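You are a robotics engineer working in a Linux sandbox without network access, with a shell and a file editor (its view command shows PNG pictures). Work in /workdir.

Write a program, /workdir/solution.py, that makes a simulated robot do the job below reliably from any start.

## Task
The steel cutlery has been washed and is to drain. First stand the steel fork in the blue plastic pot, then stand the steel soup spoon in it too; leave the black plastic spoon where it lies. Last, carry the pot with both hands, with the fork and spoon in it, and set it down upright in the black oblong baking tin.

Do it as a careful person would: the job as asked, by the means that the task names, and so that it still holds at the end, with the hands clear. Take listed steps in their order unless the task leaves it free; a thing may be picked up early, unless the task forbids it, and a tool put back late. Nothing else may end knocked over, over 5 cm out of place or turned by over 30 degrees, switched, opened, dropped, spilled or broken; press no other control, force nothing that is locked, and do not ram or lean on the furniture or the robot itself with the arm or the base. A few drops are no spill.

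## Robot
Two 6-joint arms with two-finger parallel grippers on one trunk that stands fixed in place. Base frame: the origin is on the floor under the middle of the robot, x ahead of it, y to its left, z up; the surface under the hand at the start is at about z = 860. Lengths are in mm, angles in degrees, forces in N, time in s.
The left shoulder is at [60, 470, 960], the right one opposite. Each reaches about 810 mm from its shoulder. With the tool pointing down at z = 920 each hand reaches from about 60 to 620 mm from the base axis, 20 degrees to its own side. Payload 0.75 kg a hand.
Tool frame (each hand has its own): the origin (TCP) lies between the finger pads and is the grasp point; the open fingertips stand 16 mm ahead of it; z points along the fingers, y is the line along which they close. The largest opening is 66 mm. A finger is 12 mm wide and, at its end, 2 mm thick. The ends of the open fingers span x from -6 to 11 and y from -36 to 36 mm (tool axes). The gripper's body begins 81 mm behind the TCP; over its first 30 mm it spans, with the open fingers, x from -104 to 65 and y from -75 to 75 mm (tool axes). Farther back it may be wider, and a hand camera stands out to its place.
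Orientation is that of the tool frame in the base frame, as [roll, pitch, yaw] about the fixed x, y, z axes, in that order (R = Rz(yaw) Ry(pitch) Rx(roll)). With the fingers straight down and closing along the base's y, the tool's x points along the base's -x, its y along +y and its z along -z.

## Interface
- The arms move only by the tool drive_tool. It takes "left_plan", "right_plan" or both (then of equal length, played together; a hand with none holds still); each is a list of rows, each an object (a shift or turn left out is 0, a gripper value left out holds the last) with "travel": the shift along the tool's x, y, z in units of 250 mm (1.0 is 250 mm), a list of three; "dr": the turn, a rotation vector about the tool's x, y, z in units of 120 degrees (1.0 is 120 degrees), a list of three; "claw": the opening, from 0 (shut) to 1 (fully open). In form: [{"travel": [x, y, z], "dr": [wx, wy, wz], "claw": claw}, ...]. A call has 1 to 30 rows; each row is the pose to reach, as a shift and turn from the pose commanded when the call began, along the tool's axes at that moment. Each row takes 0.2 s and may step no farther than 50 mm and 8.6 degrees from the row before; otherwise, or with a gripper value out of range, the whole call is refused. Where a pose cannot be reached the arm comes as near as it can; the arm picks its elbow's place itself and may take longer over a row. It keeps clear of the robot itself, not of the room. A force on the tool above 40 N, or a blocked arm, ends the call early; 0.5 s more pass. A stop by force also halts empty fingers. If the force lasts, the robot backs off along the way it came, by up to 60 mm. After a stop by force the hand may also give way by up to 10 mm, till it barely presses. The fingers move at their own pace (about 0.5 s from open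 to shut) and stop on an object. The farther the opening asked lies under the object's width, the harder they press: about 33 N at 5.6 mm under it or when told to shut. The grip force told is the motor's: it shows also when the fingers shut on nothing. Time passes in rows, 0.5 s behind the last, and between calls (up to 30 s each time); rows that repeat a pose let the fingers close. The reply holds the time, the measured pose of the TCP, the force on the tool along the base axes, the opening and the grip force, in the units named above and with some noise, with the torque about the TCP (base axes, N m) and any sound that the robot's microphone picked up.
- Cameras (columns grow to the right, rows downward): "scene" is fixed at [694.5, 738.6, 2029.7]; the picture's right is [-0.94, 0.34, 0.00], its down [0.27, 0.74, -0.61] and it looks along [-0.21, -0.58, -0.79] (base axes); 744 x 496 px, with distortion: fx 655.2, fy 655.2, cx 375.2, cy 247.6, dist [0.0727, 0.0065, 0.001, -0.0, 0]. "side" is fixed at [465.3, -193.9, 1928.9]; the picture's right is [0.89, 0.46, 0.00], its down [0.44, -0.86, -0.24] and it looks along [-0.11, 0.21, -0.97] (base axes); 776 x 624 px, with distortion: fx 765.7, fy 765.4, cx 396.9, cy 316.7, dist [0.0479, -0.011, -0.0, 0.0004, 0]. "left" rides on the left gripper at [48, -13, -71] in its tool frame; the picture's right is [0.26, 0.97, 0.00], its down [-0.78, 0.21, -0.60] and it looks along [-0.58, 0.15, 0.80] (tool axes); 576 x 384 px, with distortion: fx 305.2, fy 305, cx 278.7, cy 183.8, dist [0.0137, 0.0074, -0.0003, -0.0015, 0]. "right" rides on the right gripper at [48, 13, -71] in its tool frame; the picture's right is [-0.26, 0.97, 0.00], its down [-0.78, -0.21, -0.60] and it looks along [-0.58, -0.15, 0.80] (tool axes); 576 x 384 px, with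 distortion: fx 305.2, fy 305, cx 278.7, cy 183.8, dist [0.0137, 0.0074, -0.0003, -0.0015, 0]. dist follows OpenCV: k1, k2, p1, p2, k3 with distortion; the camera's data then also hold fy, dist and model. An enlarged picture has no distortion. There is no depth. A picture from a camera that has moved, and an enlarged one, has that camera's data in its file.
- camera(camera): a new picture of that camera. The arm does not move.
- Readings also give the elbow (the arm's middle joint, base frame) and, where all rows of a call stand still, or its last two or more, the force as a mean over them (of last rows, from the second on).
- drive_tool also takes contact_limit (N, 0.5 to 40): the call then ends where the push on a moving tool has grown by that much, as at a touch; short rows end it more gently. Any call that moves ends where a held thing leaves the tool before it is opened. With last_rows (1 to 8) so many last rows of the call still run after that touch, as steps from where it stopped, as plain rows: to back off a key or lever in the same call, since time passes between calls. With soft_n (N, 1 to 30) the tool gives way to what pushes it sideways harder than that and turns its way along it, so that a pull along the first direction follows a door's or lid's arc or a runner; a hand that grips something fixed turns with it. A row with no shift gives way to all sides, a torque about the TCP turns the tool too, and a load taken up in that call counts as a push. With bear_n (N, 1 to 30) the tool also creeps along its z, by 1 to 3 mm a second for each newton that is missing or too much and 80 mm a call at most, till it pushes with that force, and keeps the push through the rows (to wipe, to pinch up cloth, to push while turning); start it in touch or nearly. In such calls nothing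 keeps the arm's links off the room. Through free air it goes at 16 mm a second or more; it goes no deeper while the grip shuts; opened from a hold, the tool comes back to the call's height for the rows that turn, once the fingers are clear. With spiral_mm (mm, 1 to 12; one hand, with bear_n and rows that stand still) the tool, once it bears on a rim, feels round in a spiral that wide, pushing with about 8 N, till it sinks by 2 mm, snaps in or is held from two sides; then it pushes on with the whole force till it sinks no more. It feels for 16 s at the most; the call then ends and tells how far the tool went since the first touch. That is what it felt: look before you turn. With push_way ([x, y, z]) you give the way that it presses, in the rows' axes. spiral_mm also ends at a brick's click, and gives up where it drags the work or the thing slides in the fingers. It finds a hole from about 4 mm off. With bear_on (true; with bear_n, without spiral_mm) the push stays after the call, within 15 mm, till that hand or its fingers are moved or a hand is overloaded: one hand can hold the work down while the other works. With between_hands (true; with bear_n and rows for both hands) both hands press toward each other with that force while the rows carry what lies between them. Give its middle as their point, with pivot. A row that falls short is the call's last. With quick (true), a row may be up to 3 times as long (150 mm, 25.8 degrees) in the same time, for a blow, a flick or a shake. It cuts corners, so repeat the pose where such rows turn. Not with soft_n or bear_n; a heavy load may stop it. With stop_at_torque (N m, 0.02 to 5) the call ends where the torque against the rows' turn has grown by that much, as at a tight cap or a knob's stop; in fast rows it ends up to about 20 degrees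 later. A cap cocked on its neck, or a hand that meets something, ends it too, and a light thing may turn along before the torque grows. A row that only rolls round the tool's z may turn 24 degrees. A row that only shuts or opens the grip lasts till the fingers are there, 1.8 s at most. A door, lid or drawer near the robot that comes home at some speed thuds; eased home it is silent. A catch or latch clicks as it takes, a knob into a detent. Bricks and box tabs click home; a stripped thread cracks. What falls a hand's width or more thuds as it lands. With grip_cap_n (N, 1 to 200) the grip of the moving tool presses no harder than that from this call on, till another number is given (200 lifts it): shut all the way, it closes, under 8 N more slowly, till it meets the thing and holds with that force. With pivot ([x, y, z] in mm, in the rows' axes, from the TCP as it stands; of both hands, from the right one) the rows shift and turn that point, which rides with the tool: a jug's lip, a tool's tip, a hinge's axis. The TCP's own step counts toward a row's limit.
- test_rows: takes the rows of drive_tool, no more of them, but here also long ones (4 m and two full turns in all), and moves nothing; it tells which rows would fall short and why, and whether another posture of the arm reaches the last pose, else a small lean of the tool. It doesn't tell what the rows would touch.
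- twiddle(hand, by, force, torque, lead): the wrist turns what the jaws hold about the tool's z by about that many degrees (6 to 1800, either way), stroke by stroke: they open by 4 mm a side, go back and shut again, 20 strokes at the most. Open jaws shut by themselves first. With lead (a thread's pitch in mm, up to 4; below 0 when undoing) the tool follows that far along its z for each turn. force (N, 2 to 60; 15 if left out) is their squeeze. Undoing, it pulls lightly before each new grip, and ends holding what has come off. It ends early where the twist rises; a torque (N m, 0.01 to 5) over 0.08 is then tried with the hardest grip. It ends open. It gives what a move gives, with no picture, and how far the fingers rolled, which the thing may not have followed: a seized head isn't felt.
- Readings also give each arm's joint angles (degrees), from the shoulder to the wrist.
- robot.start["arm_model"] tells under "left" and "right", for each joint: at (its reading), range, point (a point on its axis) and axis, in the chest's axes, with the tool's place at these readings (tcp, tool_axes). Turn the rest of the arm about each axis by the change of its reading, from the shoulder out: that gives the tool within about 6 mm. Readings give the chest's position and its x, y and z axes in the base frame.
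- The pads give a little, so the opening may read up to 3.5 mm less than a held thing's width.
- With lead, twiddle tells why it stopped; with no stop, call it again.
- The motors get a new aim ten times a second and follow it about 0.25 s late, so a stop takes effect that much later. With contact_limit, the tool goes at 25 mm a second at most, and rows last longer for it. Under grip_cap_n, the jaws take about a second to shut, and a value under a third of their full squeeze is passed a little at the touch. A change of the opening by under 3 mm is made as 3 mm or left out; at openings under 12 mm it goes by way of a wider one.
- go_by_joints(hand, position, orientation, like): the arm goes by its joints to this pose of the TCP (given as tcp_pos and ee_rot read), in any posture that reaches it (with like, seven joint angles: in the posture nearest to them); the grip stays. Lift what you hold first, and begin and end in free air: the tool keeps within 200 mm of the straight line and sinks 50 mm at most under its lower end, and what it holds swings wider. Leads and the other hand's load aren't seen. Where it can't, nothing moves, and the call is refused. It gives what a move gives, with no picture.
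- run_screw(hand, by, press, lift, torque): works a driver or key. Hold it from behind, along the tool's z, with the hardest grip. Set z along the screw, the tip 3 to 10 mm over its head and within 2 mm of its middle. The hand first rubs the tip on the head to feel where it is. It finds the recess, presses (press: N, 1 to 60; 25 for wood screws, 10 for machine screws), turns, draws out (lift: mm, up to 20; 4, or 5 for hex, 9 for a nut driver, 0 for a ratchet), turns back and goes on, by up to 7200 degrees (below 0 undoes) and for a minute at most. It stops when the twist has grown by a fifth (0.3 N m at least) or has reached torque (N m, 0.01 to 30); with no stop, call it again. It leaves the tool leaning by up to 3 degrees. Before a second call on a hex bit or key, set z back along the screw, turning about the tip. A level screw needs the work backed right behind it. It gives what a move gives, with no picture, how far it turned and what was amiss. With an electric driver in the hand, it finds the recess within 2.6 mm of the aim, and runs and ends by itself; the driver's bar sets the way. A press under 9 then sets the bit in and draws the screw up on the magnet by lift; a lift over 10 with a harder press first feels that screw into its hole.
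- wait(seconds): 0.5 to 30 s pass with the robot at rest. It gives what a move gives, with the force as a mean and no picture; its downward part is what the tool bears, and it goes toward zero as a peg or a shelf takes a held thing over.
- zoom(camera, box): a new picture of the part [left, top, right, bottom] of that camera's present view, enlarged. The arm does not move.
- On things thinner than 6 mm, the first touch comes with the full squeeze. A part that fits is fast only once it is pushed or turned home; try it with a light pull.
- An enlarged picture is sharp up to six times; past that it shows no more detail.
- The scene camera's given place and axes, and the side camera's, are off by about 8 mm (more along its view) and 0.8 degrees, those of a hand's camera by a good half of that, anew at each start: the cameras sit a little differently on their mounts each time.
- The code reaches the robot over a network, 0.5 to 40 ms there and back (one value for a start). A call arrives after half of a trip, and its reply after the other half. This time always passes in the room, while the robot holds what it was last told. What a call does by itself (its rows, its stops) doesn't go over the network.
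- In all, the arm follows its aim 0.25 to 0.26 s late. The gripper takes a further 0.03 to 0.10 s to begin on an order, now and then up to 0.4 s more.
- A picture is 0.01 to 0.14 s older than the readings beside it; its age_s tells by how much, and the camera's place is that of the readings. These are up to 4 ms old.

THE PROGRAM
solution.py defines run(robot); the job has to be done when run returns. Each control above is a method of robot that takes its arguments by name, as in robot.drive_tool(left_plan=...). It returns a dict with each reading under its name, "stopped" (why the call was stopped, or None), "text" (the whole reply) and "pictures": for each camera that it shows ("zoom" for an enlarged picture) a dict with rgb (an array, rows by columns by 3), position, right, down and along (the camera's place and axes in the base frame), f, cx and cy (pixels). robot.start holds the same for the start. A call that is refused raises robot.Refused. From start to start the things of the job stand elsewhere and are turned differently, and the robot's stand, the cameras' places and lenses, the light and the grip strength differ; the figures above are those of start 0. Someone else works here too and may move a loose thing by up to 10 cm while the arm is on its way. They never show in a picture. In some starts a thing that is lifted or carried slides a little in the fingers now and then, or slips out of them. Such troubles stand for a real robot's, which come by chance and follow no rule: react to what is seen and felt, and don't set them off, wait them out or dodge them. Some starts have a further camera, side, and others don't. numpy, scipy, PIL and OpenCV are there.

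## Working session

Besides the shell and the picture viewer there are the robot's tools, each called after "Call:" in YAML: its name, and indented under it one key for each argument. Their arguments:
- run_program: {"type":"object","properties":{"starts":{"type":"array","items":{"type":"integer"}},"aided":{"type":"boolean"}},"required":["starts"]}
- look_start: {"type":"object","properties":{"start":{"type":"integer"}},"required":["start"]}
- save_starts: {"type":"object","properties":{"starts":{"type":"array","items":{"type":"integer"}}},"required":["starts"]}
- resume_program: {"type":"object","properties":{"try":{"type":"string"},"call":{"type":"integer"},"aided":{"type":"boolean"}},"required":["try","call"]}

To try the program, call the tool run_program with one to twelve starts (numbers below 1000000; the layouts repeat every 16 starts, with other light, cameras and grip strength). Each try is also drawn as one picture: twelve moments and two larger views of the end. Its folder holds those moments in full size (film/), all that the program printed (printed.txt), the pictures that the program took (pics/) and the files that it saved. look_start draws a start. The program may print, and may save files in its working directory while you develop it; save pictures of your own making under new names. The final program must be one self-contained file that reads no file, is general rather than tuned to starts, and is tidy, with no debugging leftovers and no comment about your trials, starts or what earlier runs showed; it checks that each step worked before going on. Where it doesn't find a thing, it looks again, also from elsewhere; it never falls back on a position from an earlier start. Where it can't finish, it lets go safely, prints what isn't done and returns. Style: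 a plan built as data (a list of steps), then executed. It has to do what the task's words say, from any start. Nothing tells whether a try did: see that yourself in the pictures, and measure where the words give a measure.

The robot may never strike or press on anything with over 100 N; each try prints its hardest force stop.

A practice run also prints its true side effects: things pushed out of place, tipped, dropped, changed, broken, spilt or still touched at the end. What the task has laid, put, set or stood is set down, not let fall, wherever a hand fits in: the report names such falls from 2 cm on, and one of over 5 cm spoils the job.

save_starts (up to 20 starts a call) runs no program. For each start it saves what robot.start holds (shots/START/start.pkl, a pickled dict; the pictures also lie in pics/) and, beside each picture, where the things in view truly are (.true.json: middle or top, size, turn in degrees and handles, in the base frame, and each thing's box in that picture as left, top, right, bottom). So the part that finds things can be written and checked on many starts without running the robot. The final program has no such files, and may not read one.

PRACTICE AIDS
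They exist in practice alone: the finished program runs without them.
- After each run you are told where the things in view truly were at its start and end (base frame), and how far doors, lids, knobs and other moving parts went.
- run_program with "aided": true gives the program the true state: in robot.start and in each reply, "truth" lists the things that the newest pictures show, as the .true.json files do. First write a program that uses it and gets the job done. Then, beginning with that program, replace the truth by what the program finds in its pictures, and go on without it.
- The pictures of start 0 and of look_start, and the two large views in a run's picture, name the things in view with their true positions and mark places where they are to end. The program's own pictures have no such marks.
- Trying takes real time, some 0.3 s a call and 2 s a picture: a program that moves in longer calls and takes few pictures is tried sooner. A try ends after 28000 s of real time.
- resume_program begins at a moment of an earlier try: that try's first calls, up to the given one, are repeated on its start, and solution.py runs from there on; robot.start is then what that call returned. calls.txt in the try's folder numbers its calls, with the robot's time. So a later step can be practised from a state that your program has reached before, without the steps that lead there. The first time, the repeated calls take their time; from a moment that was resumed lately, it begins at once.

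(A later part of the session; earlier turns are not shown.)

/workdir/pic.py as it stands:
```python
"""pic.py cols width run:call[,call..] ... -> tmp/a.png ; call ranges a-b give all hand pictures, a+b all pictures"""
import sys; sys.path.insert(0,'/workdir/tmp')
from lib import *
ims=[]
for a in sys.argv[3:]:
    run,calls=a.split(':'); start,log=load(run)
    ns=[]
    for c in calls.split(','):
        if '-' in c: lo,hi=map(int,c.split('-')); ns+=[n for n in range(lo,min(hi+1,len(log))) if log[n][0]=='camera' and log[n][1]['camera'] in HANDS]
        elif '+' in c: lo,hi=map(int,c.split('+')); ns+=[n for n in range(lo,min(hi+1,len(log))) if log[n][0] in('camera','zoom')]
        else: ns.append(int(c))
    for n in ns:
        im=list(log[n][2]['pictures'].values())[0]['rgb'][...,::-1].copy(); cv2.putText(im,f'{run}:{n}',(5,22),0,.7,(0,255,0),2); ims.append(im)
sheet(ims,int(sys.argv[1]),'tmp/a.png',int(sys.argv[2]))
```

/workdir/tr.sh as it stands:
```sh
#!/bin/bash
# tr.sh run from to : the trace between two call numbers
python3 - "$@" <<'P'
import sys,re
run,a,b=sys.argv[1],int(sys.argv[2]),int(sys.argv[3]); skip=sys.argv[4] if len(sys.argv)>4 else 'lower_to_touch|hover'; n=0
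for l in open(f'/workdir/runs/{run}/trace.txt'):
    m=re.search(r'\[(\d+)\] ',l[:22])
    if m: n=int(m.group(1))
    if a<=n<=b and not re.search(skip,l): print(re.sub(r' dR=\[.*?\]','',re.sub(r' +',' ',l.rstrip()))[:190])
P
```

```bash
cd /workdir && ./tr.sh 012_start5 156 185 'hover' | cut -c1-200; echo; ./tr.sh 012_start3 268 302 'hover' | cut -c1-200
```

```text
[156] t=197.7 move<settle<take_pot l n=3 p=[232.4 191.4 959.2] d=[-1.7 1.3 -1.5] F=[-6.1, 6.3, -2.6] gap=65.9 g=0.1
[156] t=197.7 move<settle<take_pot r n=3 p=[260.3 60.8 954.9] d=[-0.8 -0.5 -0.6] F=[-7.2, -14.0, 1.6] gap=65.5 g=0.1
 [157] best_of pot_near 0.57/0.80 0.57/0.75 0.57/0.80 [] -> <[262.8 115.6 868.1] h0 t3.8>
 [158] best_of pot_near 0.56/0.84 0.56/0.84 0.56/0.83 [] -> <[264. 139.4 862.3] h-0 t2.5>
[159] t=199.9 move<settle<take_pot l n=5 p=[243.2 173.6 961. ] d=[-0.1 1.1 -0.5] F=[-4.6, 10.2, 0.1] gap=65.9 g=0.1
[159] t=199.9 move<settle<take_pot r n=5 p=[262.4 80.2 955.6] d=[ 0.1 -1.1 -0.2] F=[-6.6, -16.1, 1.8] gap=65.5 g=0.0
 [160] best_of pot_in_cradle 0.43/0.80 0.43/0.80 [] -> <[262.8 117.1 867.6] h-70 t3.9>
 [161] best_of pot_in_cradle 0.43/0.94 0.43/0.93 [] -> <[264.1 138.5 862.3] h90 t2.6>
 [161] best_of find_tin 1.00/0.99 1.00/0.57 1.00/0.67 1.00/0.61 0.97/0.95 1.00/0.45 1.00/0.31 1.00/0.41 1.00/0.40 1.00/0.47 0.86/0.44 0.89/0.48 0.83/0.00 0.87/0.34 0.84/0.38 [] -> <[560.8 9.
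 [161] best_of find_tin 1.00/1.00 1.00/0.97 1.00/0.44 1.00/0.81 1.00/0.65 1.00/0.42 1.00/0.16 1.00/1.00 1.00/0.22 1.00/0.64 1.00/0.43 1.00/0.96 1.00/0.33 1.00/0.47 1.00/0.20 [] -> <[560.9 22
[162] t=203.0 move<take_pot l n=5 p=[247.5 167.6 960.6] d=[ 1.4 2.6 -0.9] F=[-7.8, 14.9, 1.7] gap=65.9 g=0.2
[162] t=203.0 move<take_pot r n=5 p=[264. 86.6 954. ] d=[ 1.7 -2.7 -1.8] F=[-8.5, -23.0, 1.5] gap=65.9 g=1.0
[163] t=204.1 move<take_pot l n=3 p=[248.4 168.1 961.4] d=[ 2.4 1.2 -0.1] F=[4.8, -3.9, -4.1] gap=65.9 g=1.0
[163] t=204.1 move<take_pot r n=3 p=[264.7 86.9 955.5] d=[ 2.3 -0.6 -0.3] F=[6.6, 10.1, -5.2] gap=65.9 g=1.5
[164] t=205.2 move<take_pot l n=3 p=[247.8 168.2 961.9] d=[1.8 0.7 0.4] F=[9.4, -2.1, -5.1] gap=65.9 g=0.4
[164] t=205.2 move<take_pot r n=3 p=[263.9 86.9 955.7] d=[ 1.5 0.1 -0.1] F=[8.4, 10.0, -5.4] gap=65.9 g=1.1
[165] t=206.3 move<take_pot l n=3 p=[247.4 168.3 961.8] d=[1.3 0.6 0.3] F=[8.3, -2.3, -5.4] gap=65.9 g=0.2
[165] t=206.3 move<take_pot r n=3 p=[263.6 86.8 956. ] d=[1.3 0.2 0.2] F=[8.5, 11.7, -4.4] gap=65.9 g=0.9
STOP time: 209.6 | left_tcp_pos: [245.9, 169.8, 961.3] | left_ee_rot: [-179.2, 64.8, 110.9] | left_contact_force: [0.9, 0.3, -0.1] | left_mean force: [5.87, 1.09, -3.02] | left_wrist_torque:
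[166] t=209.6 grip<take_pot l n=7 p=[245.9 169.8 961.3] d=[-0.1 0.4 -0.6] F=[0.9, 0.3, -0.1] gap=62.5 g=1.7
[166] t=209.6 grip<take_pot r n=7 p=[262.5 85.1 954.5] d=[-0.7 0.2 -0. ] F=[0.4, -1.9, -0.5] gap=62.2 g=0.9
Could not take the pot in both hands: stopped in row 7 (left hand): the held thing left the tool; the commanded pose is now the measured one.
== set the pot down in the tin
[167] t=210.9 move<shift_pot<carry_pot l n=4 p=[246.9 169. 972.5] d=[0.8 1.1 1. ] F=[-2.6, 7.6, -8.1] gap=62.9 g=2.6
[167] t=210.9 move<shift_pot<carry_pot r n=4 p=[263.5 84.8 971.8] d=[ 1.2 -1.7 6. ] F=[2.1, -9.5, -10.3] gap=62.9 g=2.7
 TRUTH [168] fork ([288.0, 139.0, 954.0], 178.0, 59) [870.0, 1037.0]
 TRUTH [168] cutlery pot ([267.0, 131.0, 930.0], 3.0, 1) [871.0, 988.0]
 TRUTH [168] soup spoon ([278.0, 147.0, 953.0], -134.0, 56) [872.0, 1034.0]
 [168] best_of pot_in_cradle 0.41/0.80 0.40/0.80 [] -> <[266. 115.7 879.1] h-70 t4.3>
 TRUTH [169] fork ([288.0, 139.0, 955.0], 179.0, 59) [871.0, 1038.0]
 TRUTH [169] cutlery pot ([268.0, 130.0, 930.0], 3.0, 2) [871.0, 990.0]
 TRUTH [169] soup spoon ([278.0, 146.0, 953.0], -133.0, 56) [873.0, 1034.0]
 [169] best_of pot_in_cradle 0.36/0.95 0.36/0.97 [] -> <[268.1 135.3 875.2] h90 t2.5>
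 [169] steady meant=[253.2 122.8 870. ] h0 trims [array([-1.4, 1.7, -0.8]), array([-1.1, -0.3, -1.4])]
[170] t=212.7 move<shift_pot<carry_pot l n=4 p=[246. 169.4 981.3] d=[ 1.3 -0.1 0.6] F=[-1.3, 7.5, -12.0] gap=62.9 g=3.2
[170] t=212.7 move<shift_pot<carry_pot r n=4 p=[262.6 85.1 980.8] d=[ 1.4 -1.1 6.4] F=[1.5, -10.0, -10.7] gap=62.9 g=2.5
 TRUTH [171] fork ([287.0, 139.0, 963.0], 176.0, 59) [880.0, 1047.0]
 TRUTH [171] cutlery pot ([266.0, 131.0, 939.0], 2.0, 0) [881.0, 997.0]
 TRUTH [171] soup spoon ([277.0, 147.0, 962.0], -135.0, 57) [881.0, 1044.0]
 [171] best_of pot_in_cradle 0.39/0.78 0.39/0.78 [] -> <[264.5 117.2 887.8] h-70 t3.5>
 TRUTH [172] cutlery pot ([267.0, 131.0, 939.0], 2.0, 0) [881.0, 997.0]
 [172] best_of pot_in_cradle 0.38/0.95 0.38/0.95 [] -> <[266.6 138. 884. ] h90 t3.0>
 [172] steady meant=[253.2 122.8 880. ] h0 trims [array([-0.8, 0.7, -0.6]), array([-0.7, 0. , -0.4])]
[173] t=214.6 move<shift_pot<carry_pot l n=4 p=[245.1 170. 991.4] d=[ 1.2 -0.2 1.3] F=[0.8, 8.6, -10.8] gap=62.9 g=3.5
[173] t=214.6 move<shift_pot<carry_pot r n=4 p=[262.3 85.4 990. ] d=[ 1.8 -0.8 5.9] F=[2.7, -8.0, -9.4] gap=62.9 g=2.5
 TRUTH [174] fork ([286.0, 140.0, 973.0], 175.0, 59) [890.0, 1057.0]
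 TRUTH [174] cutlery pot ([266.0, 133.0, 949.0], 2.0, 1) [890.0, 1008.0]
 TRUTH [174] soup spoon ([276.0, 148.0, 973.0], -137.0, 57) [890.0, 1055.0]
 [174] best_of pot_in_cradle 0.39/0.76 0.39/0.74 [] -> <[263.2 120.8 896.5] h-70 t1.6>
 TRUTH [175] fork ([287.0, 140.0, 973.0], 175.0, 59) [890.0, 1057.0]
 TRUTH [175] soup spoon ([277.0, 148.0, 973.0], -137.0, 57) [890.0, 1055.0]
 [175] best_of pot_in_cradle 0.38/0.90 0.37/0.92 [] -> <[265.7 140.8 894.4] h90 t4.2>
 [175] steady meant=[253.2 122.8 890. ] h0 trims [array([-0.6, 0.1, -0.9]), array([-0.1, -0.3, 0.4])]
[176] t=216.4 move<shift_pot<carry_pot l n=4 p=[ 243.9 170.5 1001.1] d=[0.6 0.1 2. ] F=[2.8, 6.8, -10.8] gap=62.9 g=2.7
[176] t=216.4 move<shift_pot<carry_pot r n=4 p=[ 261. 85.6 1001.1] d=[ 0.7 -0.3 6.6] F=[0.8, -5.6, -9.8] gap=62.5 g=2.2
 TRUTH [177] fork ([285.0, 140.0, 984.0], 175.0, 59) [900.0, 1067.0]
 TRUTH [177] cutlery pot ([265.0, 133.0, 960.0], 2.0, 1) [901.0, 1018.0]
 TRUTH [177] soup spoon ([275.0, 148.0, 983.0], -137.0, 57) [901.0, 1066.0]
 [177] best_of pot_in_cradle 0.39/0.73 0.39/0.74 [] -> <[261.5 121.9 906. ] h-70 t1.3>
 TRUTH [178] soup spoon ([275.0, 148.0, 984.0], -137.0, 57) [901.0, 1066.0]
 [178] best_of pot_in_cradle 0.38/0.90 0.38/0.92 [] -> <[264.8 141. 905.3] h90 t4.3>
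 [178] steady meant=[253.2 122.8 900. ] h0 trims [array([ 0.2, -0.1, -1.1]), array([ 0.3, -0.4, 0.4])]
[179] t=218.2 move<shift_pot<carry_pot l n=4 p=[ 243.7 169.8 1010. ] d=[ 0.1 -0.5 1.9] F=[0.6, 6.8, -10.3] gap=62.9 g=2.7
[179] t=218.2 move<shift_pot<carry_pot r n=4 p=[ 261.2 84.9 1012.1] d=[ 0.6 -0.6 7.3] F=[0.5, -5.5, -9.9] gap=62.9 g=2.2
 TRUTH [180] fork ([286.0, 139.0, 994.0], 176.0, 59) [910.0, 1078.0]
 TRUTH [180] cutlery pot ([265.0, 131.0, 970.0], 2.0, 1) [911.0, 1028.0]
 TRUTH [180] soup spoon ([276.0, 147.0, 993.0], -135.0, 57) [911.0, 1075.0]
 [180] best_of pot_in_cradle 0.39/0.71 0.39/0.71 [] -> <[262.2 118.5 916.1] h-70 t2.9>
 TRUTH [181] fork ([286.0, 139.0, 994.0], 177.0, 60) [910.0, 1078.0]
 [181] best_of pot_in_cradle 0.38/0.93 0.38/0.92 [] -> <[266.1 138.5 915.2] h90 t3.7>
 [181] steady meant=[253.2 122.8 910. ] h0 trims [array([ 0.1, 0.4, -0.6]), array([ 0.4, 0.3, -0.1])]
[182] t=219.9 move<shift_pot<carry_pot l n=4 p=[ 244.1 170.2 1020. ] d=[ 0.4 -0.4 2.5] F=[1.2, 6.1, -8.8] gap=62.9 g=3.7
[182] t=219.9 move<shift_pot<carry_pot r n=4 p=[ 261.9 85.3 1022.5] d=[ 0.9 -0.5 7.7] F=[0.2, -5.4, -9.8] gap=62.5 g=2.3
 TRUTH [183] fork ([286.0, 140.0, 1005.0], 175.0, 59) [921.0, 1088.0]
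 TRUTH [183] cutlery pot ([266.0, 132.0, 980.0], 2.0, 1) [922.0, 1039.0]
 TRUTH [183] soup spoon ([276.0, 147.0, 1004.0], -136.0, 57) [922.0, 1086.0]
 [183] best_of pot_in_cradle 0.39/0.74 0.39/0.73 [] -> <[261.6 121.1 925.3] h-70 t1.4>
 TRUTH [184] fork ([286.0, 140.0, 1005.0], 176.0, 59) [921.0, 1088.0]
 TRUTH [184] cutlery pot ([266.0, 132.0, 981.0], 2.0, 1) [922.0, 1039.0]
 [184] best_of pot_in_cradle 0.38/0.92 0.38/0.90 [] -> <[266.2 140.1 926.4] h90 t4.1>
 [184] steady meant=[253.2 122.8 920. ] h0 trims [array([-0.2, 0. , -1.1]), array([ 0.1, -0. , 0.2])]
[185] t=221.8 move<shift_pot<carry_pot l n=5 p=[ 269.3 162.4 1019.4] d=[-1.4 -0.1 3. ] F=[-11.8, 10.6, -4.5] gap=62.9 g=3.5
[185] t=221.8 move<shift_pot<carry_pot r n=5 p=[ 285.8 77.3 1026.3] d=[-0.5 0.1 11.4] F=[-9.7, -19.3, -0.8] gap=62.5 g=1.6

[269] t=351.6 move<settle<take_pot l n=10 p=[283.7 78.3 953.8] d=[3. 0.9 0.4] F=[0.2, -1.2, 7.3] gap=65.9 g=0.0
[269] t=351.6 move<settle<take_pot r n=10 p=[ 263.4 -147.7 954.1] d=[ 2.3 -0.5 0.5] F=[1.4, 0.3, 7.5] gap=66.0 g=0.0
[270] t=352.7 move<settle<take_pot l n=3 p=[278.9 76.7 953. ] d=[ 1.1 0.2 -0. ] F=[11.3, -10.2, -6.7] gap=65.9 g=0.1
[270] t=352.7 move<settle<take_pot r n=3 p=[ 260.3 -147.3 952.2] d=[ 1.5 -0.7 -1. ] F=[8.1, 7.9, -3.5] gap=66.0 g=0.0
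[271] t=353.9 move<settle<take_pot l n=3 p=[279.9 77.2 953.7] d=[ 0.3 -0. 0.3] F=[-4.9, 2.0, -4.7] gap=65.9 g=0.0
[271] t=353.9 move<settle<take_pot r n=3 p=[ 260.9 -146.6 953.3] d=[ 1.3 -0.1 -1.3] F=[1.0, 0.7, -11.6] gap=66.0 g=0.0
 [272] best_of pot_near 0.57/0.97 0.57/0.97 0.69/0.63 [] -> <[280.9 -62. 852.5] h-0 t6.6>
 [273] best_of pot_near 0.60/0.91 0.60/0.90 0.65/0.50 [] -> <[298.5 -37.4 855.7] h-0 t2.4>
[276] t=356.2 move<settle<take_pot l n=7 p=[259.3 13. 945.8] d=[1.3 0.6 0.3] F=[-4.2, 11.0, 3.2] gap=65.9 g=0.0
[276] t=356.2 move<settle<take_pot r n=7 p=[ 268.7 -110.3 949.3] d=[ 0. -0.3 0.1] F=[-4.9, -10.0, 2.9] gap=66.0 g=0.1
 [277] best_of pot_near 0.64/0.89 0.60/0.53 0.64/0.89 [] -> <[286.8 -62.7 860.5] h-0 t6.6>
 [278] best_of pot_near 0.51/0.80 0.47/0.43 0.51/0.80 [] -> <[298.3 -38.1 857.3] h-0 t2.6>
[279] t=358.3 move<settle<take_pot l n=6 p=[268. -8.9 953.7] d=[0.3 0.4 0.2] F=[-6.6, 12.3, 1.7] gap=65.9 g=0.1
[279] t=358.3 move<settle<take_pot r n=6 p=[275.4 -90.3 950. ] d=[-0.3 -0.7 -0.7] F=[-4.4, -10.8, 1.6] gap=66.0 g=0.1
 [280] best_of pot_in_cradle 0.46/0.89 0.46/0.91 [] -> <[290.1 -63.4 860.8] h-80 t6.6>
 [281] best_of pot_in_cradle 0.40/0.88 0.36/0.39 [] -> <[298.2 -39.3 857.6] h70 t2.5>
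 [281] best_of find_tin 1.00/1.00 1.00/0.99 1.00/0.60 1.00/0.38 1.00/0.78 1.00/0.46 1.00/0.39 1.00/0.24 1.00/0.00 1.00/0.50 1.00/0.46 1.00/0.82 1.00/0.21 1.00/0.27 1.00/0.41 [] -> <[641.1 -2
 [281] best_of find_tin 0.67/0.89 0.70/0.76 0.67/0.77 0.65/0.38 0.67/0.89 0.69/0.57 0.73/0.24 0.69/0.57 0.70/0.00 0.69/0.57 0.82/0.41 0.89/0.16 0.82/0.40 0.77/0.26 0.79/0.38 [] -> <[646.8 -1
[282] t=361.1 move<take_pot l n=5 p=[272. -14.5 950.7] d=[ 2.9 2.7 -2.8] F=[-7.2, 19.5, 2.6] gap=66.0 g=0.8
[282] t=361.1 move<take_pot r n=5 p=[279.4 -84.8 948.4] d=[ 1. -2.7 -2.3] F=[-8.0, -17.5, 1.9] gap=66.0 g=0.5
[283] t=362.2 move<take_pot l n=3 p=[271.7 -14.1 951.7] d=[ 1.9 1.2 -1.8] F=[6.1, -8.4, -6.3] gap=66.0 g=0.2
[283] t=362.2 move<take_pot r n=3 p=[279.4 -85.1 948.9] d=[ 1.6 -1.1 -1.8] F=[8.3, 5.8, -4.6] gap=66.0 g=0.3
[284] t=363.4 move<take_pot l n=3 p=[271.1 -13.9 951.9] d=[ 1.2 0.6 -1.6] F=[6.9, -5.3, -6.3] gap=66.0 g=0.2
[284] t=363.4 move<take_pot r n=3 p=[278.8 -85. 949.2] d=[ 1.1 -0.2 -1.5] F=[6.1, 6.0, -7.4] gap=66.0 g=0.5
[285] t=364.6 move<take_pot l n=3 p=[270.9 -13.8 952.1] d=[ 1. 0.4 -1.4] F=[6.7, -5.6, -6.9] gap=66.0 g=0.6
[285] t=364.6 move<take_pot r n=3 p=[278.6 -85. 949.3] d=[ 0.9 0.1 -1.4] F=[5.3, 4.7, -6.5] gap=66.0 g=0.7
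[286] t=366.5 grip<take_pot l n=7 p=[272.3 -12.8 952.3] d=[ 2.4 1.4 -1.2] F=[5.5, -3.7, -6.0] gap=62.8 g=3.2
[286] t=366.5 grip<take_pot r n=7 p=[279.5 -85.9 949.7] d=[ 1.8 -0.8 -1. ] F=[8.7, 2.7, -7.6] gap=62.8 g=2.3
== set the pot down in the tin
[287] t=367.9 move<shift_pot<carry_pot l n=4 p=[271.8 -12.3 959.6] d=[ 1.9 1.8 -3.9] F=[0.7, 7.3, -11.1] gap=62.7 g=2.3
[287] t=367.9 move<shift_pot<carry_pot r n=4 p=[278.7 -87.1 956.7] d=[ 1.1 -1.9 -4. ] F=[0.6, -5.0, -13.3] gap=62.7 g=2.2
 TRUTH [288] fork ([328.0, -42.0, 944.0], -165.0, 59) [861.0, 1028.0]
 TRUTH [288] cutlery pot ([305.0, -46.0, 918.0], -92.0, 1) [860.0, 977.0]
 TRUTH [288] soup spoon ([322.0, -57.0, 943.0], 177.0, 59) [859.0, 1027.0]
 TRUTH [288] salad spoon ([317.0, -56.0, 950.0], 131.0, 61) [860.0, 1040.0]
 [288] best_of pot_in_cradle 0.43/0.83 0.43/0.81 [] -> <[293. -64.7 860.8] h-80 t7.0>
 [289] best_of pot_in_cradle 0.34/0.84 0.34/0.84 [] -> <[300. -42.1 858.1] h70 t2.0>
 [289] steady meant=[300.9 -37.6 870. ] h0 trims [array([-1. , 1.7, 5.2]), array([-1.6, -0.8, 4.6])]
[290] t=369.7 move<shift_pot<carry_pot l n=5 p=[271.1 -10.7 975.2] d=[ 2.2 1.6 -3.5] F=[2.2, 6.3, -9.2] gap=62.6 g=1.9
[290] t=369.7 move<shift_pot<carry_pot r n=5 p=[277.9 -87.3 970.6] d=[ 1.8 -1.3 -4.7] F=[2.4, -7.2, -13.1] gap=62.6 g=2.4
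 TRUTH [291] fork ([327.0, -42.0, 951.0], -167.0, 59) [867.0, 1034.0]
 TRUTH [291] cutlery pot ([303.0, -45.0, 924.0], -93.0, 0) [866.0, 982.0]
 TRUTH [291] soup spoon ([321.0, -57.0, 949.0], 174.0, 59) [865.0, 1034.0]
 TRUTH [291] salad spoon ([316.0, -55.0, 956.0], 129.0, 60) [866.0, 1046.0]
 [291] best_of pot_in_cradle 0.44/0.44 0.39/0.89 [] -> <[294.3 -61.2 866.2] h-80 t7.3>
 [292] best_of pot_in_cradle 0.37/0.31 0.31/0.86 [] -> <[298.7 -42.4 863.5] h69 t1.9>
 [292] steady meant=[300.9 -37.6 880. ] h0 trims [array([-1.1, 1.1, 7. ]), array([-1.3, -1. , 7. ])]
[293] t=371.7 move<shift_pot<carry_pot l n=6 p=[268.9 -10.8 992.5] d=[ 1.1 0.5 -3.2] F=[2.0, 4.7, -8.9] gap=62.7 g=2.5
[293] t=371.7 move<shift_pot<carry_pot r n=6 p=[275.9 -88.5 987.9] d=[ 1.2 -1.5 -4.4] F=[3.1, -6.2, -11.4] gap=62.7 g=2.6
 TRUTH [294] fork ([323.0, -43.0, 965.0], -165.0, 57) [883.0, 1047.0]
 TRUTH [294] cutlery pot ([299.0, -47.0, 940.0], -92.0, 2) [880.0, 1000.0]
 TRUTH [294] soup spoon ([317.0, -58.0, 965.0], 177.0, 57) [882.0, 1047.0]
 TRUTH [294] salad spoon ([312.0, -56.0, 971.0], 133.0, 61) [881.0, 1062.0]
 [294] best_of pot_in_cradle 0.44/0.46 0.38/0.92 [] -> <[289.4 -63.2 880.6] h-80 t5.9>
 TRUTH [295] fork ([323.0, -43.0, 965.0], -165.0, 58) [883.0, 1048.0]
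 TRUTH [295] soup spoon ([317.0, -58.0, 964.0], 177.0, 57) [881.0, 1047.0]
 [295] best_of pot_in_cradle 0.35/0.27 0.31/0.84 [] -> <[293.5 -46.1 879.1] h69 t2.3>
 [295] steady meant=[300.9 -37.6 890. ] h0 trims [array([0.2, 1.3, 5.2]), array([ 0.2, -0. , 4.1])]
[296] t=373.5 move<shift_pot<carry_pot l n=5 p=[ 267. -11.8 1010.3] d=[-1. -1.9 -0.6] F=[2.7, -0.6, -8.2] gap=62.0 g=0.1
[296] t=373.5 move<shift_pot<carry_pot r n=5 p=[ 273.4 -84.8 1006.5] d=[-1.6 2.2 0.1] F=[2.4, -0.7, -8.6] gap=62.0 g=0.1
 TRUTH [297] fork ([308.0, 1.0, 944.0], -151.0, 60) [860.0, 1029.0]
 TRUTH [297] cutlery pot ([289.0, -15.0, 918.0], -90.0, 0) [860.0, 975.0]
 TRUTH [297] soup spoon ([302.0, -6.0, 943.0], -156.0, 59) [860.0, 1027.0]
 TRUTH [297] salad spoon ([267.0, -23.0, 953.0], 70.0, 70) [857.0, 1049.0]
 [297] best_of pot_in_cradle 0.41/0.12 0.38/0.17 [] -> None
 TRUTH [298] fork ([308.0, 1.0, 944.0], -152.0, 60) [860.0, 1029.0]
 TRUTH [298] salad spoon ([265.0, -24.0, 951.0], 64.0, 68) [857.0, 1045.0]
 [298] best_of pot_in_cradle 0.33/0.00 0.29/0.00 [] -> None
[299] t=375.6 grip<back_away<let_go_of_pot l n=7 p=[ 269.1 -10.2 1012.3] d=[ 1.1 -0.3 1.4] F=[2.7, -4.6, -4.4] gap=66.0 g=0.1
[299] t=375.6 grip<back_away<let_go_of_pot r n=7 p=[ 275.2 -85.7 1006.6] d=[0.2 1.3 0.2] F=[3.4, 4.3, -6.3] gap=66.0 g=0.2
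[300] t=377.8 move<back_away<let_go_of_pot l n=8 p=[ 260.1 33.9 1017.7] d=[-0. -0.5 -1.2] F=[6.1, -14.3, -2.9] gap=66.0 g=0.1
[300] t=377.8 move<back_away<let_go_of_pot r n=8 p=[ 260.4 -129.2 1013.8] d=[ 0.8 0.1 -0.6] F=[6.9, 12.6, -1.9] gap=66.0 g=0.0
Could not set the pot down in the tin: the pot is no longer between the hands.
== see the pot stand in the tin
[301] t=379.1 move<rise<park l n=4 p=[ 260.2 35.2 1058.1] d=[ 0.1 0.8 -1.9] F=[-1.0, -3.9, -7.5] gap=66.0 g=0.0
[302] t=385.7 travel<park<survey l n=30 p=[ 100.8 214.1 1068.3] d=[ -19.2 -115.9 -6.7] F=[4.8, -10.7, 3.6] gap=66.0 g=0.1
```

```bash
cd /workdir && grep -l between_hands exp*.py devlib.py src_011/* runs/*/calls.txt 2>/dev/null; grep -n "between_hands" exp*.py | head; for r in runs/00[5-8]*; do echo $r; ls $r | tr '\n' ' '; echo; done; head -c 1500 runs/007_start0/printed.txt
```

```text
runs/005_start0
calls.txt film film.png log.pkl pics printed.txt solution.py 
runs/006_start0
calls.txt film film.png fric.pkl pics printed.txt solution.py 
runs/006_start1
calls.txt film film.png fric.pkl pics printed.txt solution.py 
runs/006_start2
calls.txt film film.png fric.pkl pics printed.txt solution.py 
runs/007_start0
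calls.txt film film.png pics printed.txt solution.py 
runs/008_start2
calls.txt film film.png pics printed.txt solution.py 
runs/008_start4
calls.txt film film.png pics printed.txt solution.py 
== pick up the fork
[1] t=6.8 travel<park<survey l n=29 p=[ 119.6  330.  1078.3] d=[-0.4  0.   3.3] dR=[-1.2 -0.5  0. ] F=[5.1, -7.4, 7.5] gap=66.0 g=0.1
[2] t=13.3 travel<park<survey r n=30 p=[ 147.3 -275.9 1132.4] d=[27.3 54.1 57.4] dR=[  1.2  -0.7 -13.3] F=[5.2, 9.0, 9.7] gap=66.0 g=0.0
[3] t=16.5 travel<park<survey r n=13 p=[ 119.5 -329.7 1077.4] d=[-0.5  0.3  2.4] dR=[ 1.4 -0.9 -0. ] F=[1.4, 9.7, 9.2] gap=66.0 g=0.1
      TRUTH [4] fork ([294.0, 180.0, 863.0], -90.0, 1) [857.0, 868.0]
      TRUTH [4] cutlery pot ([372.0, 57.0, 918.0], -92.0, 0) [860.0, 975.0]
      TRUTH [4] soup spoon ([368.0, -143.0, 863.0], -97.0, 1) [857.0, 868.0]
      TRUTH [4] pie tin ([631.0, 47.0, 877.0], 99.0, 0) [860.0, 895.0]
      TRUTH [4] salad spoon ([324.0, 350.0, 863.0], -90.0, 1) [857.0, 868.0]
   [5] best_of sight 1.00/1.00 [] -> <[367.8  48.4 859.9] h-0 t0.0>
   [5] best_of find_tin 1.00/0.80 1.00/0.40 1.00/0.41 [] -> <[628.4  38.2 859.5] h99 t1.7>
   [6] recognise  ['fork'] -> <[291.6 268.4 868.7] h-91 t2.9>
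   [6] survey  [] -> {pot: <[367.8  48.4 859.9] h-0 t0.0>, tin: <[628.4  38.2 859.5] h99 t1.7>, fork: <[291.6 268.4 868.7] h-91 t2.9>}
   [6] choose_grasp  [] -> Grasp(left s42 a10)
[7] t=21.4 travel<home_in<pick_up l n=15 p=[ 291.3  299.3 1034.1] d=[-0.6  1.   4.9] dR=[-1.  -0.7  0.3] F=[-9.0, 5.4, -3.8] gap=66.0 g=0.1
   [8] recognise  ['fork'] -> <[292.9 280.2 874.6] h-90 t1.3>
   [8] choose_grasp  [] -> Grasp(left s42 a10)
[11] t=24.8 move<settle<home_in l n=9 p=[296.  286.4
```

View /workdir/runs/012_start3/film.png

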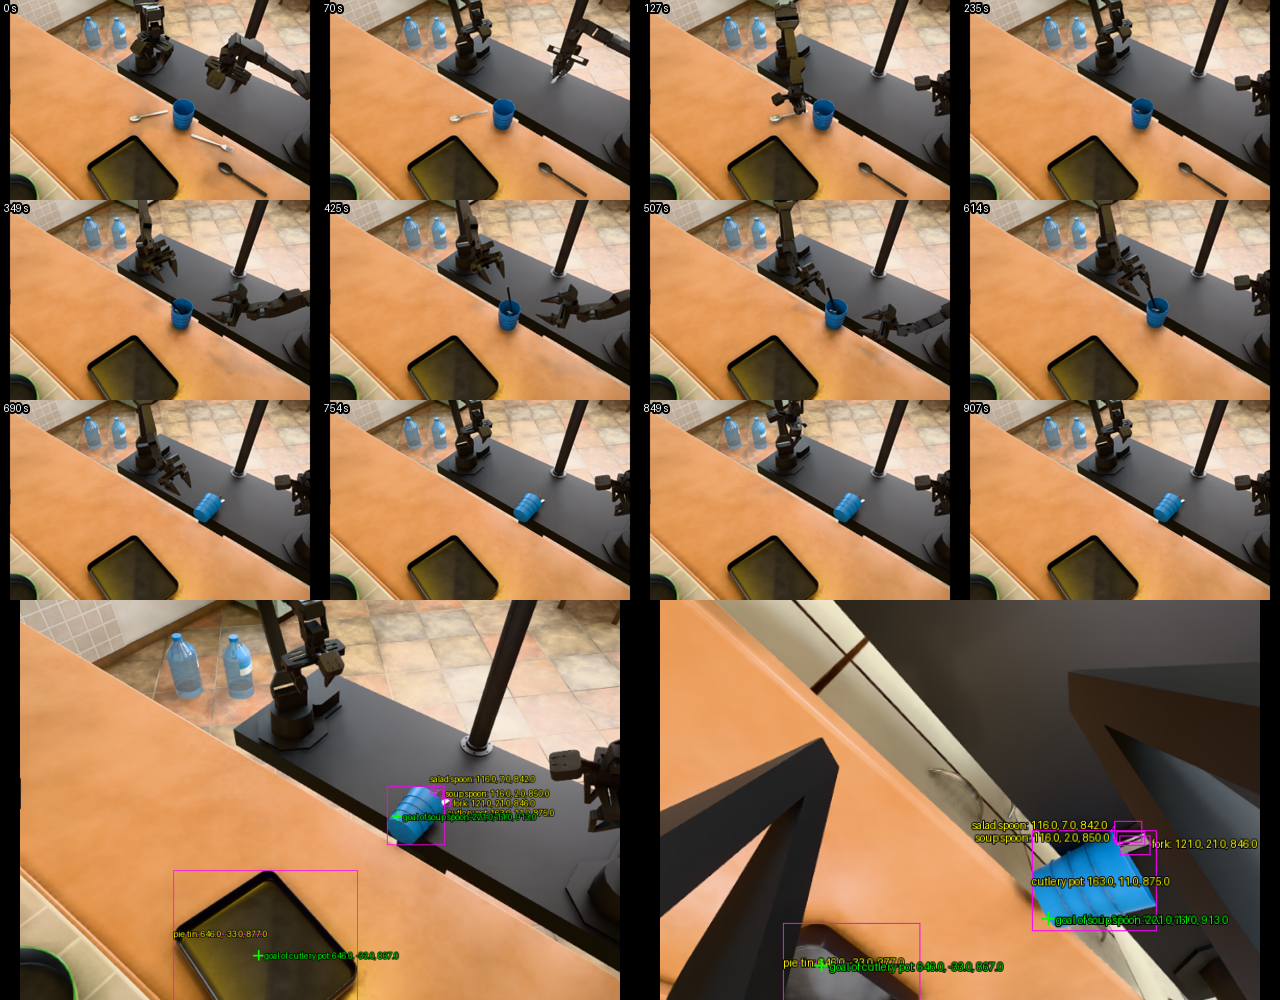

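```bash
cd /workdir && ./tr.sh 012_start3 172 200 'hover|lower_to|find_tin' | cut -c1-180; python3 pic.py 4 400 012_start3:176+200
```

```text
[172] t=227.2 move<stand_in_pot r n=8 p=[ 267.7 -32. 1018.8] d=[-0.4 -0.6 -1.1] F=[1.2, 0.2, -8.9] gap=66.0 g=0.1
[173] t=228.8 move<stand_in_pot r n=5 p=[ 265.9 -31.6 1088.5] d=[-2.2 -0.2 -1.4] F=[0.6, 0.4, -8.4] gap=66.0 g=0.0
[174] t=235.3 travel<park<survey r n=30 p=[ 120.2 -330.1 1076.5] d=[ 0.2 -0.1 1.5] F=[4.7, 8.1, 7.0] gap=66.0 g=0.0
[175] t=236.1 travel<park<survey r n=1 p=[ 120.1 -330.2 1076.4] d=[ 0.1 -0.2 1.4] F=[4.0, 7.7, 5.6] gap=66.0 g=0.1
 TRUTH [177] fork ([324.0, -35.0, 944.0], -170.0, 60) [859.0, 1028.0]
 TRUTH [177] cutlery pot ([302.0, -44.0, 918.0], -93.0, 0) [860.0, 975.0]
 TRUTH [177] soup spoon ([320.0, -49.0, 942.0], 178.0, 60) [857.0, 1027.0]
 [178] best_of find_pot 1.00/0.92 [] -> <[301.7 -26.9 859.9] h-0 t0.0>
 [178] find_pot [] -> <[301.7 -26.9 859.9] h-0 t0.0>
 [179] recognise ['spoon'] -> None
 [180] recognise ['spoon'] -> None
 [181] recognise ['spoon'] -> None
 [182] recognise ['spoon'] -> <[395.4 404.8 882.8] h-90 t3.3>
 [182] survey [] -> {pot: <[301.7 -26.9 859.9] h-0 t0.0>, tin: <[646.4 -16.2 860.5] h77 t0.6>, spoon: <[395.4 404.8 882.8] h-90 t3.3>}
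Could not stand the spoon in the pot: the spoon lies beside the pot.
== pick up the spoon
 [184] best_of find_pot 1.00/0.98 [] -> <[299.2 -36.5 859.9] h-0 t0.1>
 [184] find_pot [] -> <[299.2 -36.5 859.9] h-0 t0.1>
 [185] recognise ['spoon'] -> None
 [186] recognise ['spoon'] -> None
 [187] recognise ['spoon'] -> None
 [188] recognise ['spoon'] -> None
 [189] recognise ['spoon'] -> None
 [189] best_of find_pot 1.00/0.93 [] -> <[301.8 -26.8 859.9] h-0 t0.0>
 [189] find_pot [] -> <[301.8 -26.8 859.9] h-0 t0.0>
 [190] recognise ['spoon'] -> None
 [191] recognise ['spoon'] -> None
 [192] recognise ['spoon'] -> <[395.5 404.8 883.1] h-90 t3.2>
 [192] survey [] -> {pot: <[299.2 -36.5 859.9] h-0 t0.1>, tin: <[641.3 -25.8 856.8] h78 t2.0>, spoon: <[392.9 395.2 883.1] h-90 t3.2>}
 [192] choose_grasp [] -> Grasp(left s42 a10)
[193] t=247.0 travel<home_in<pick_up l n=26 p=[ 393.7 423.5 1046.4] d=[ 0.8 -1.6 0.1] F=[-12.2, 1.0, -4.3] gap=66.0 g=0.1
 [194] recognise ['spoon'] -> <[381.7 418.8 858.6] h-95 t0.6>
 [194] choose_grasp [] -> Grasp(left s42 a10)
[197] t=250.3 move<settle<home_in l n=11 p=[384.5 427.4 916.2] d=[ 2. -0.6 0.5] F=[2.3, -0.8, 6.1] gap=36.0 g=0.1
[198] t=251.4 move<settle<home_in l n=3 p=[382.3 428.4 914.8] d=[ 1.8 -0.1 -0.5] F=[14.4, -0.5, -1.1] gap=36.0 g=0.1
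 [199] best_of home_in 0.97/0.94 0.97/0.94 1.00/0.00 0.97/0.94 0.95/0.94 1.00/0.07 0.95/0.94 0.95/0.94 0.96/0.17 [] -> <[373. 398.7 859.1] h-97 t3.5>
```

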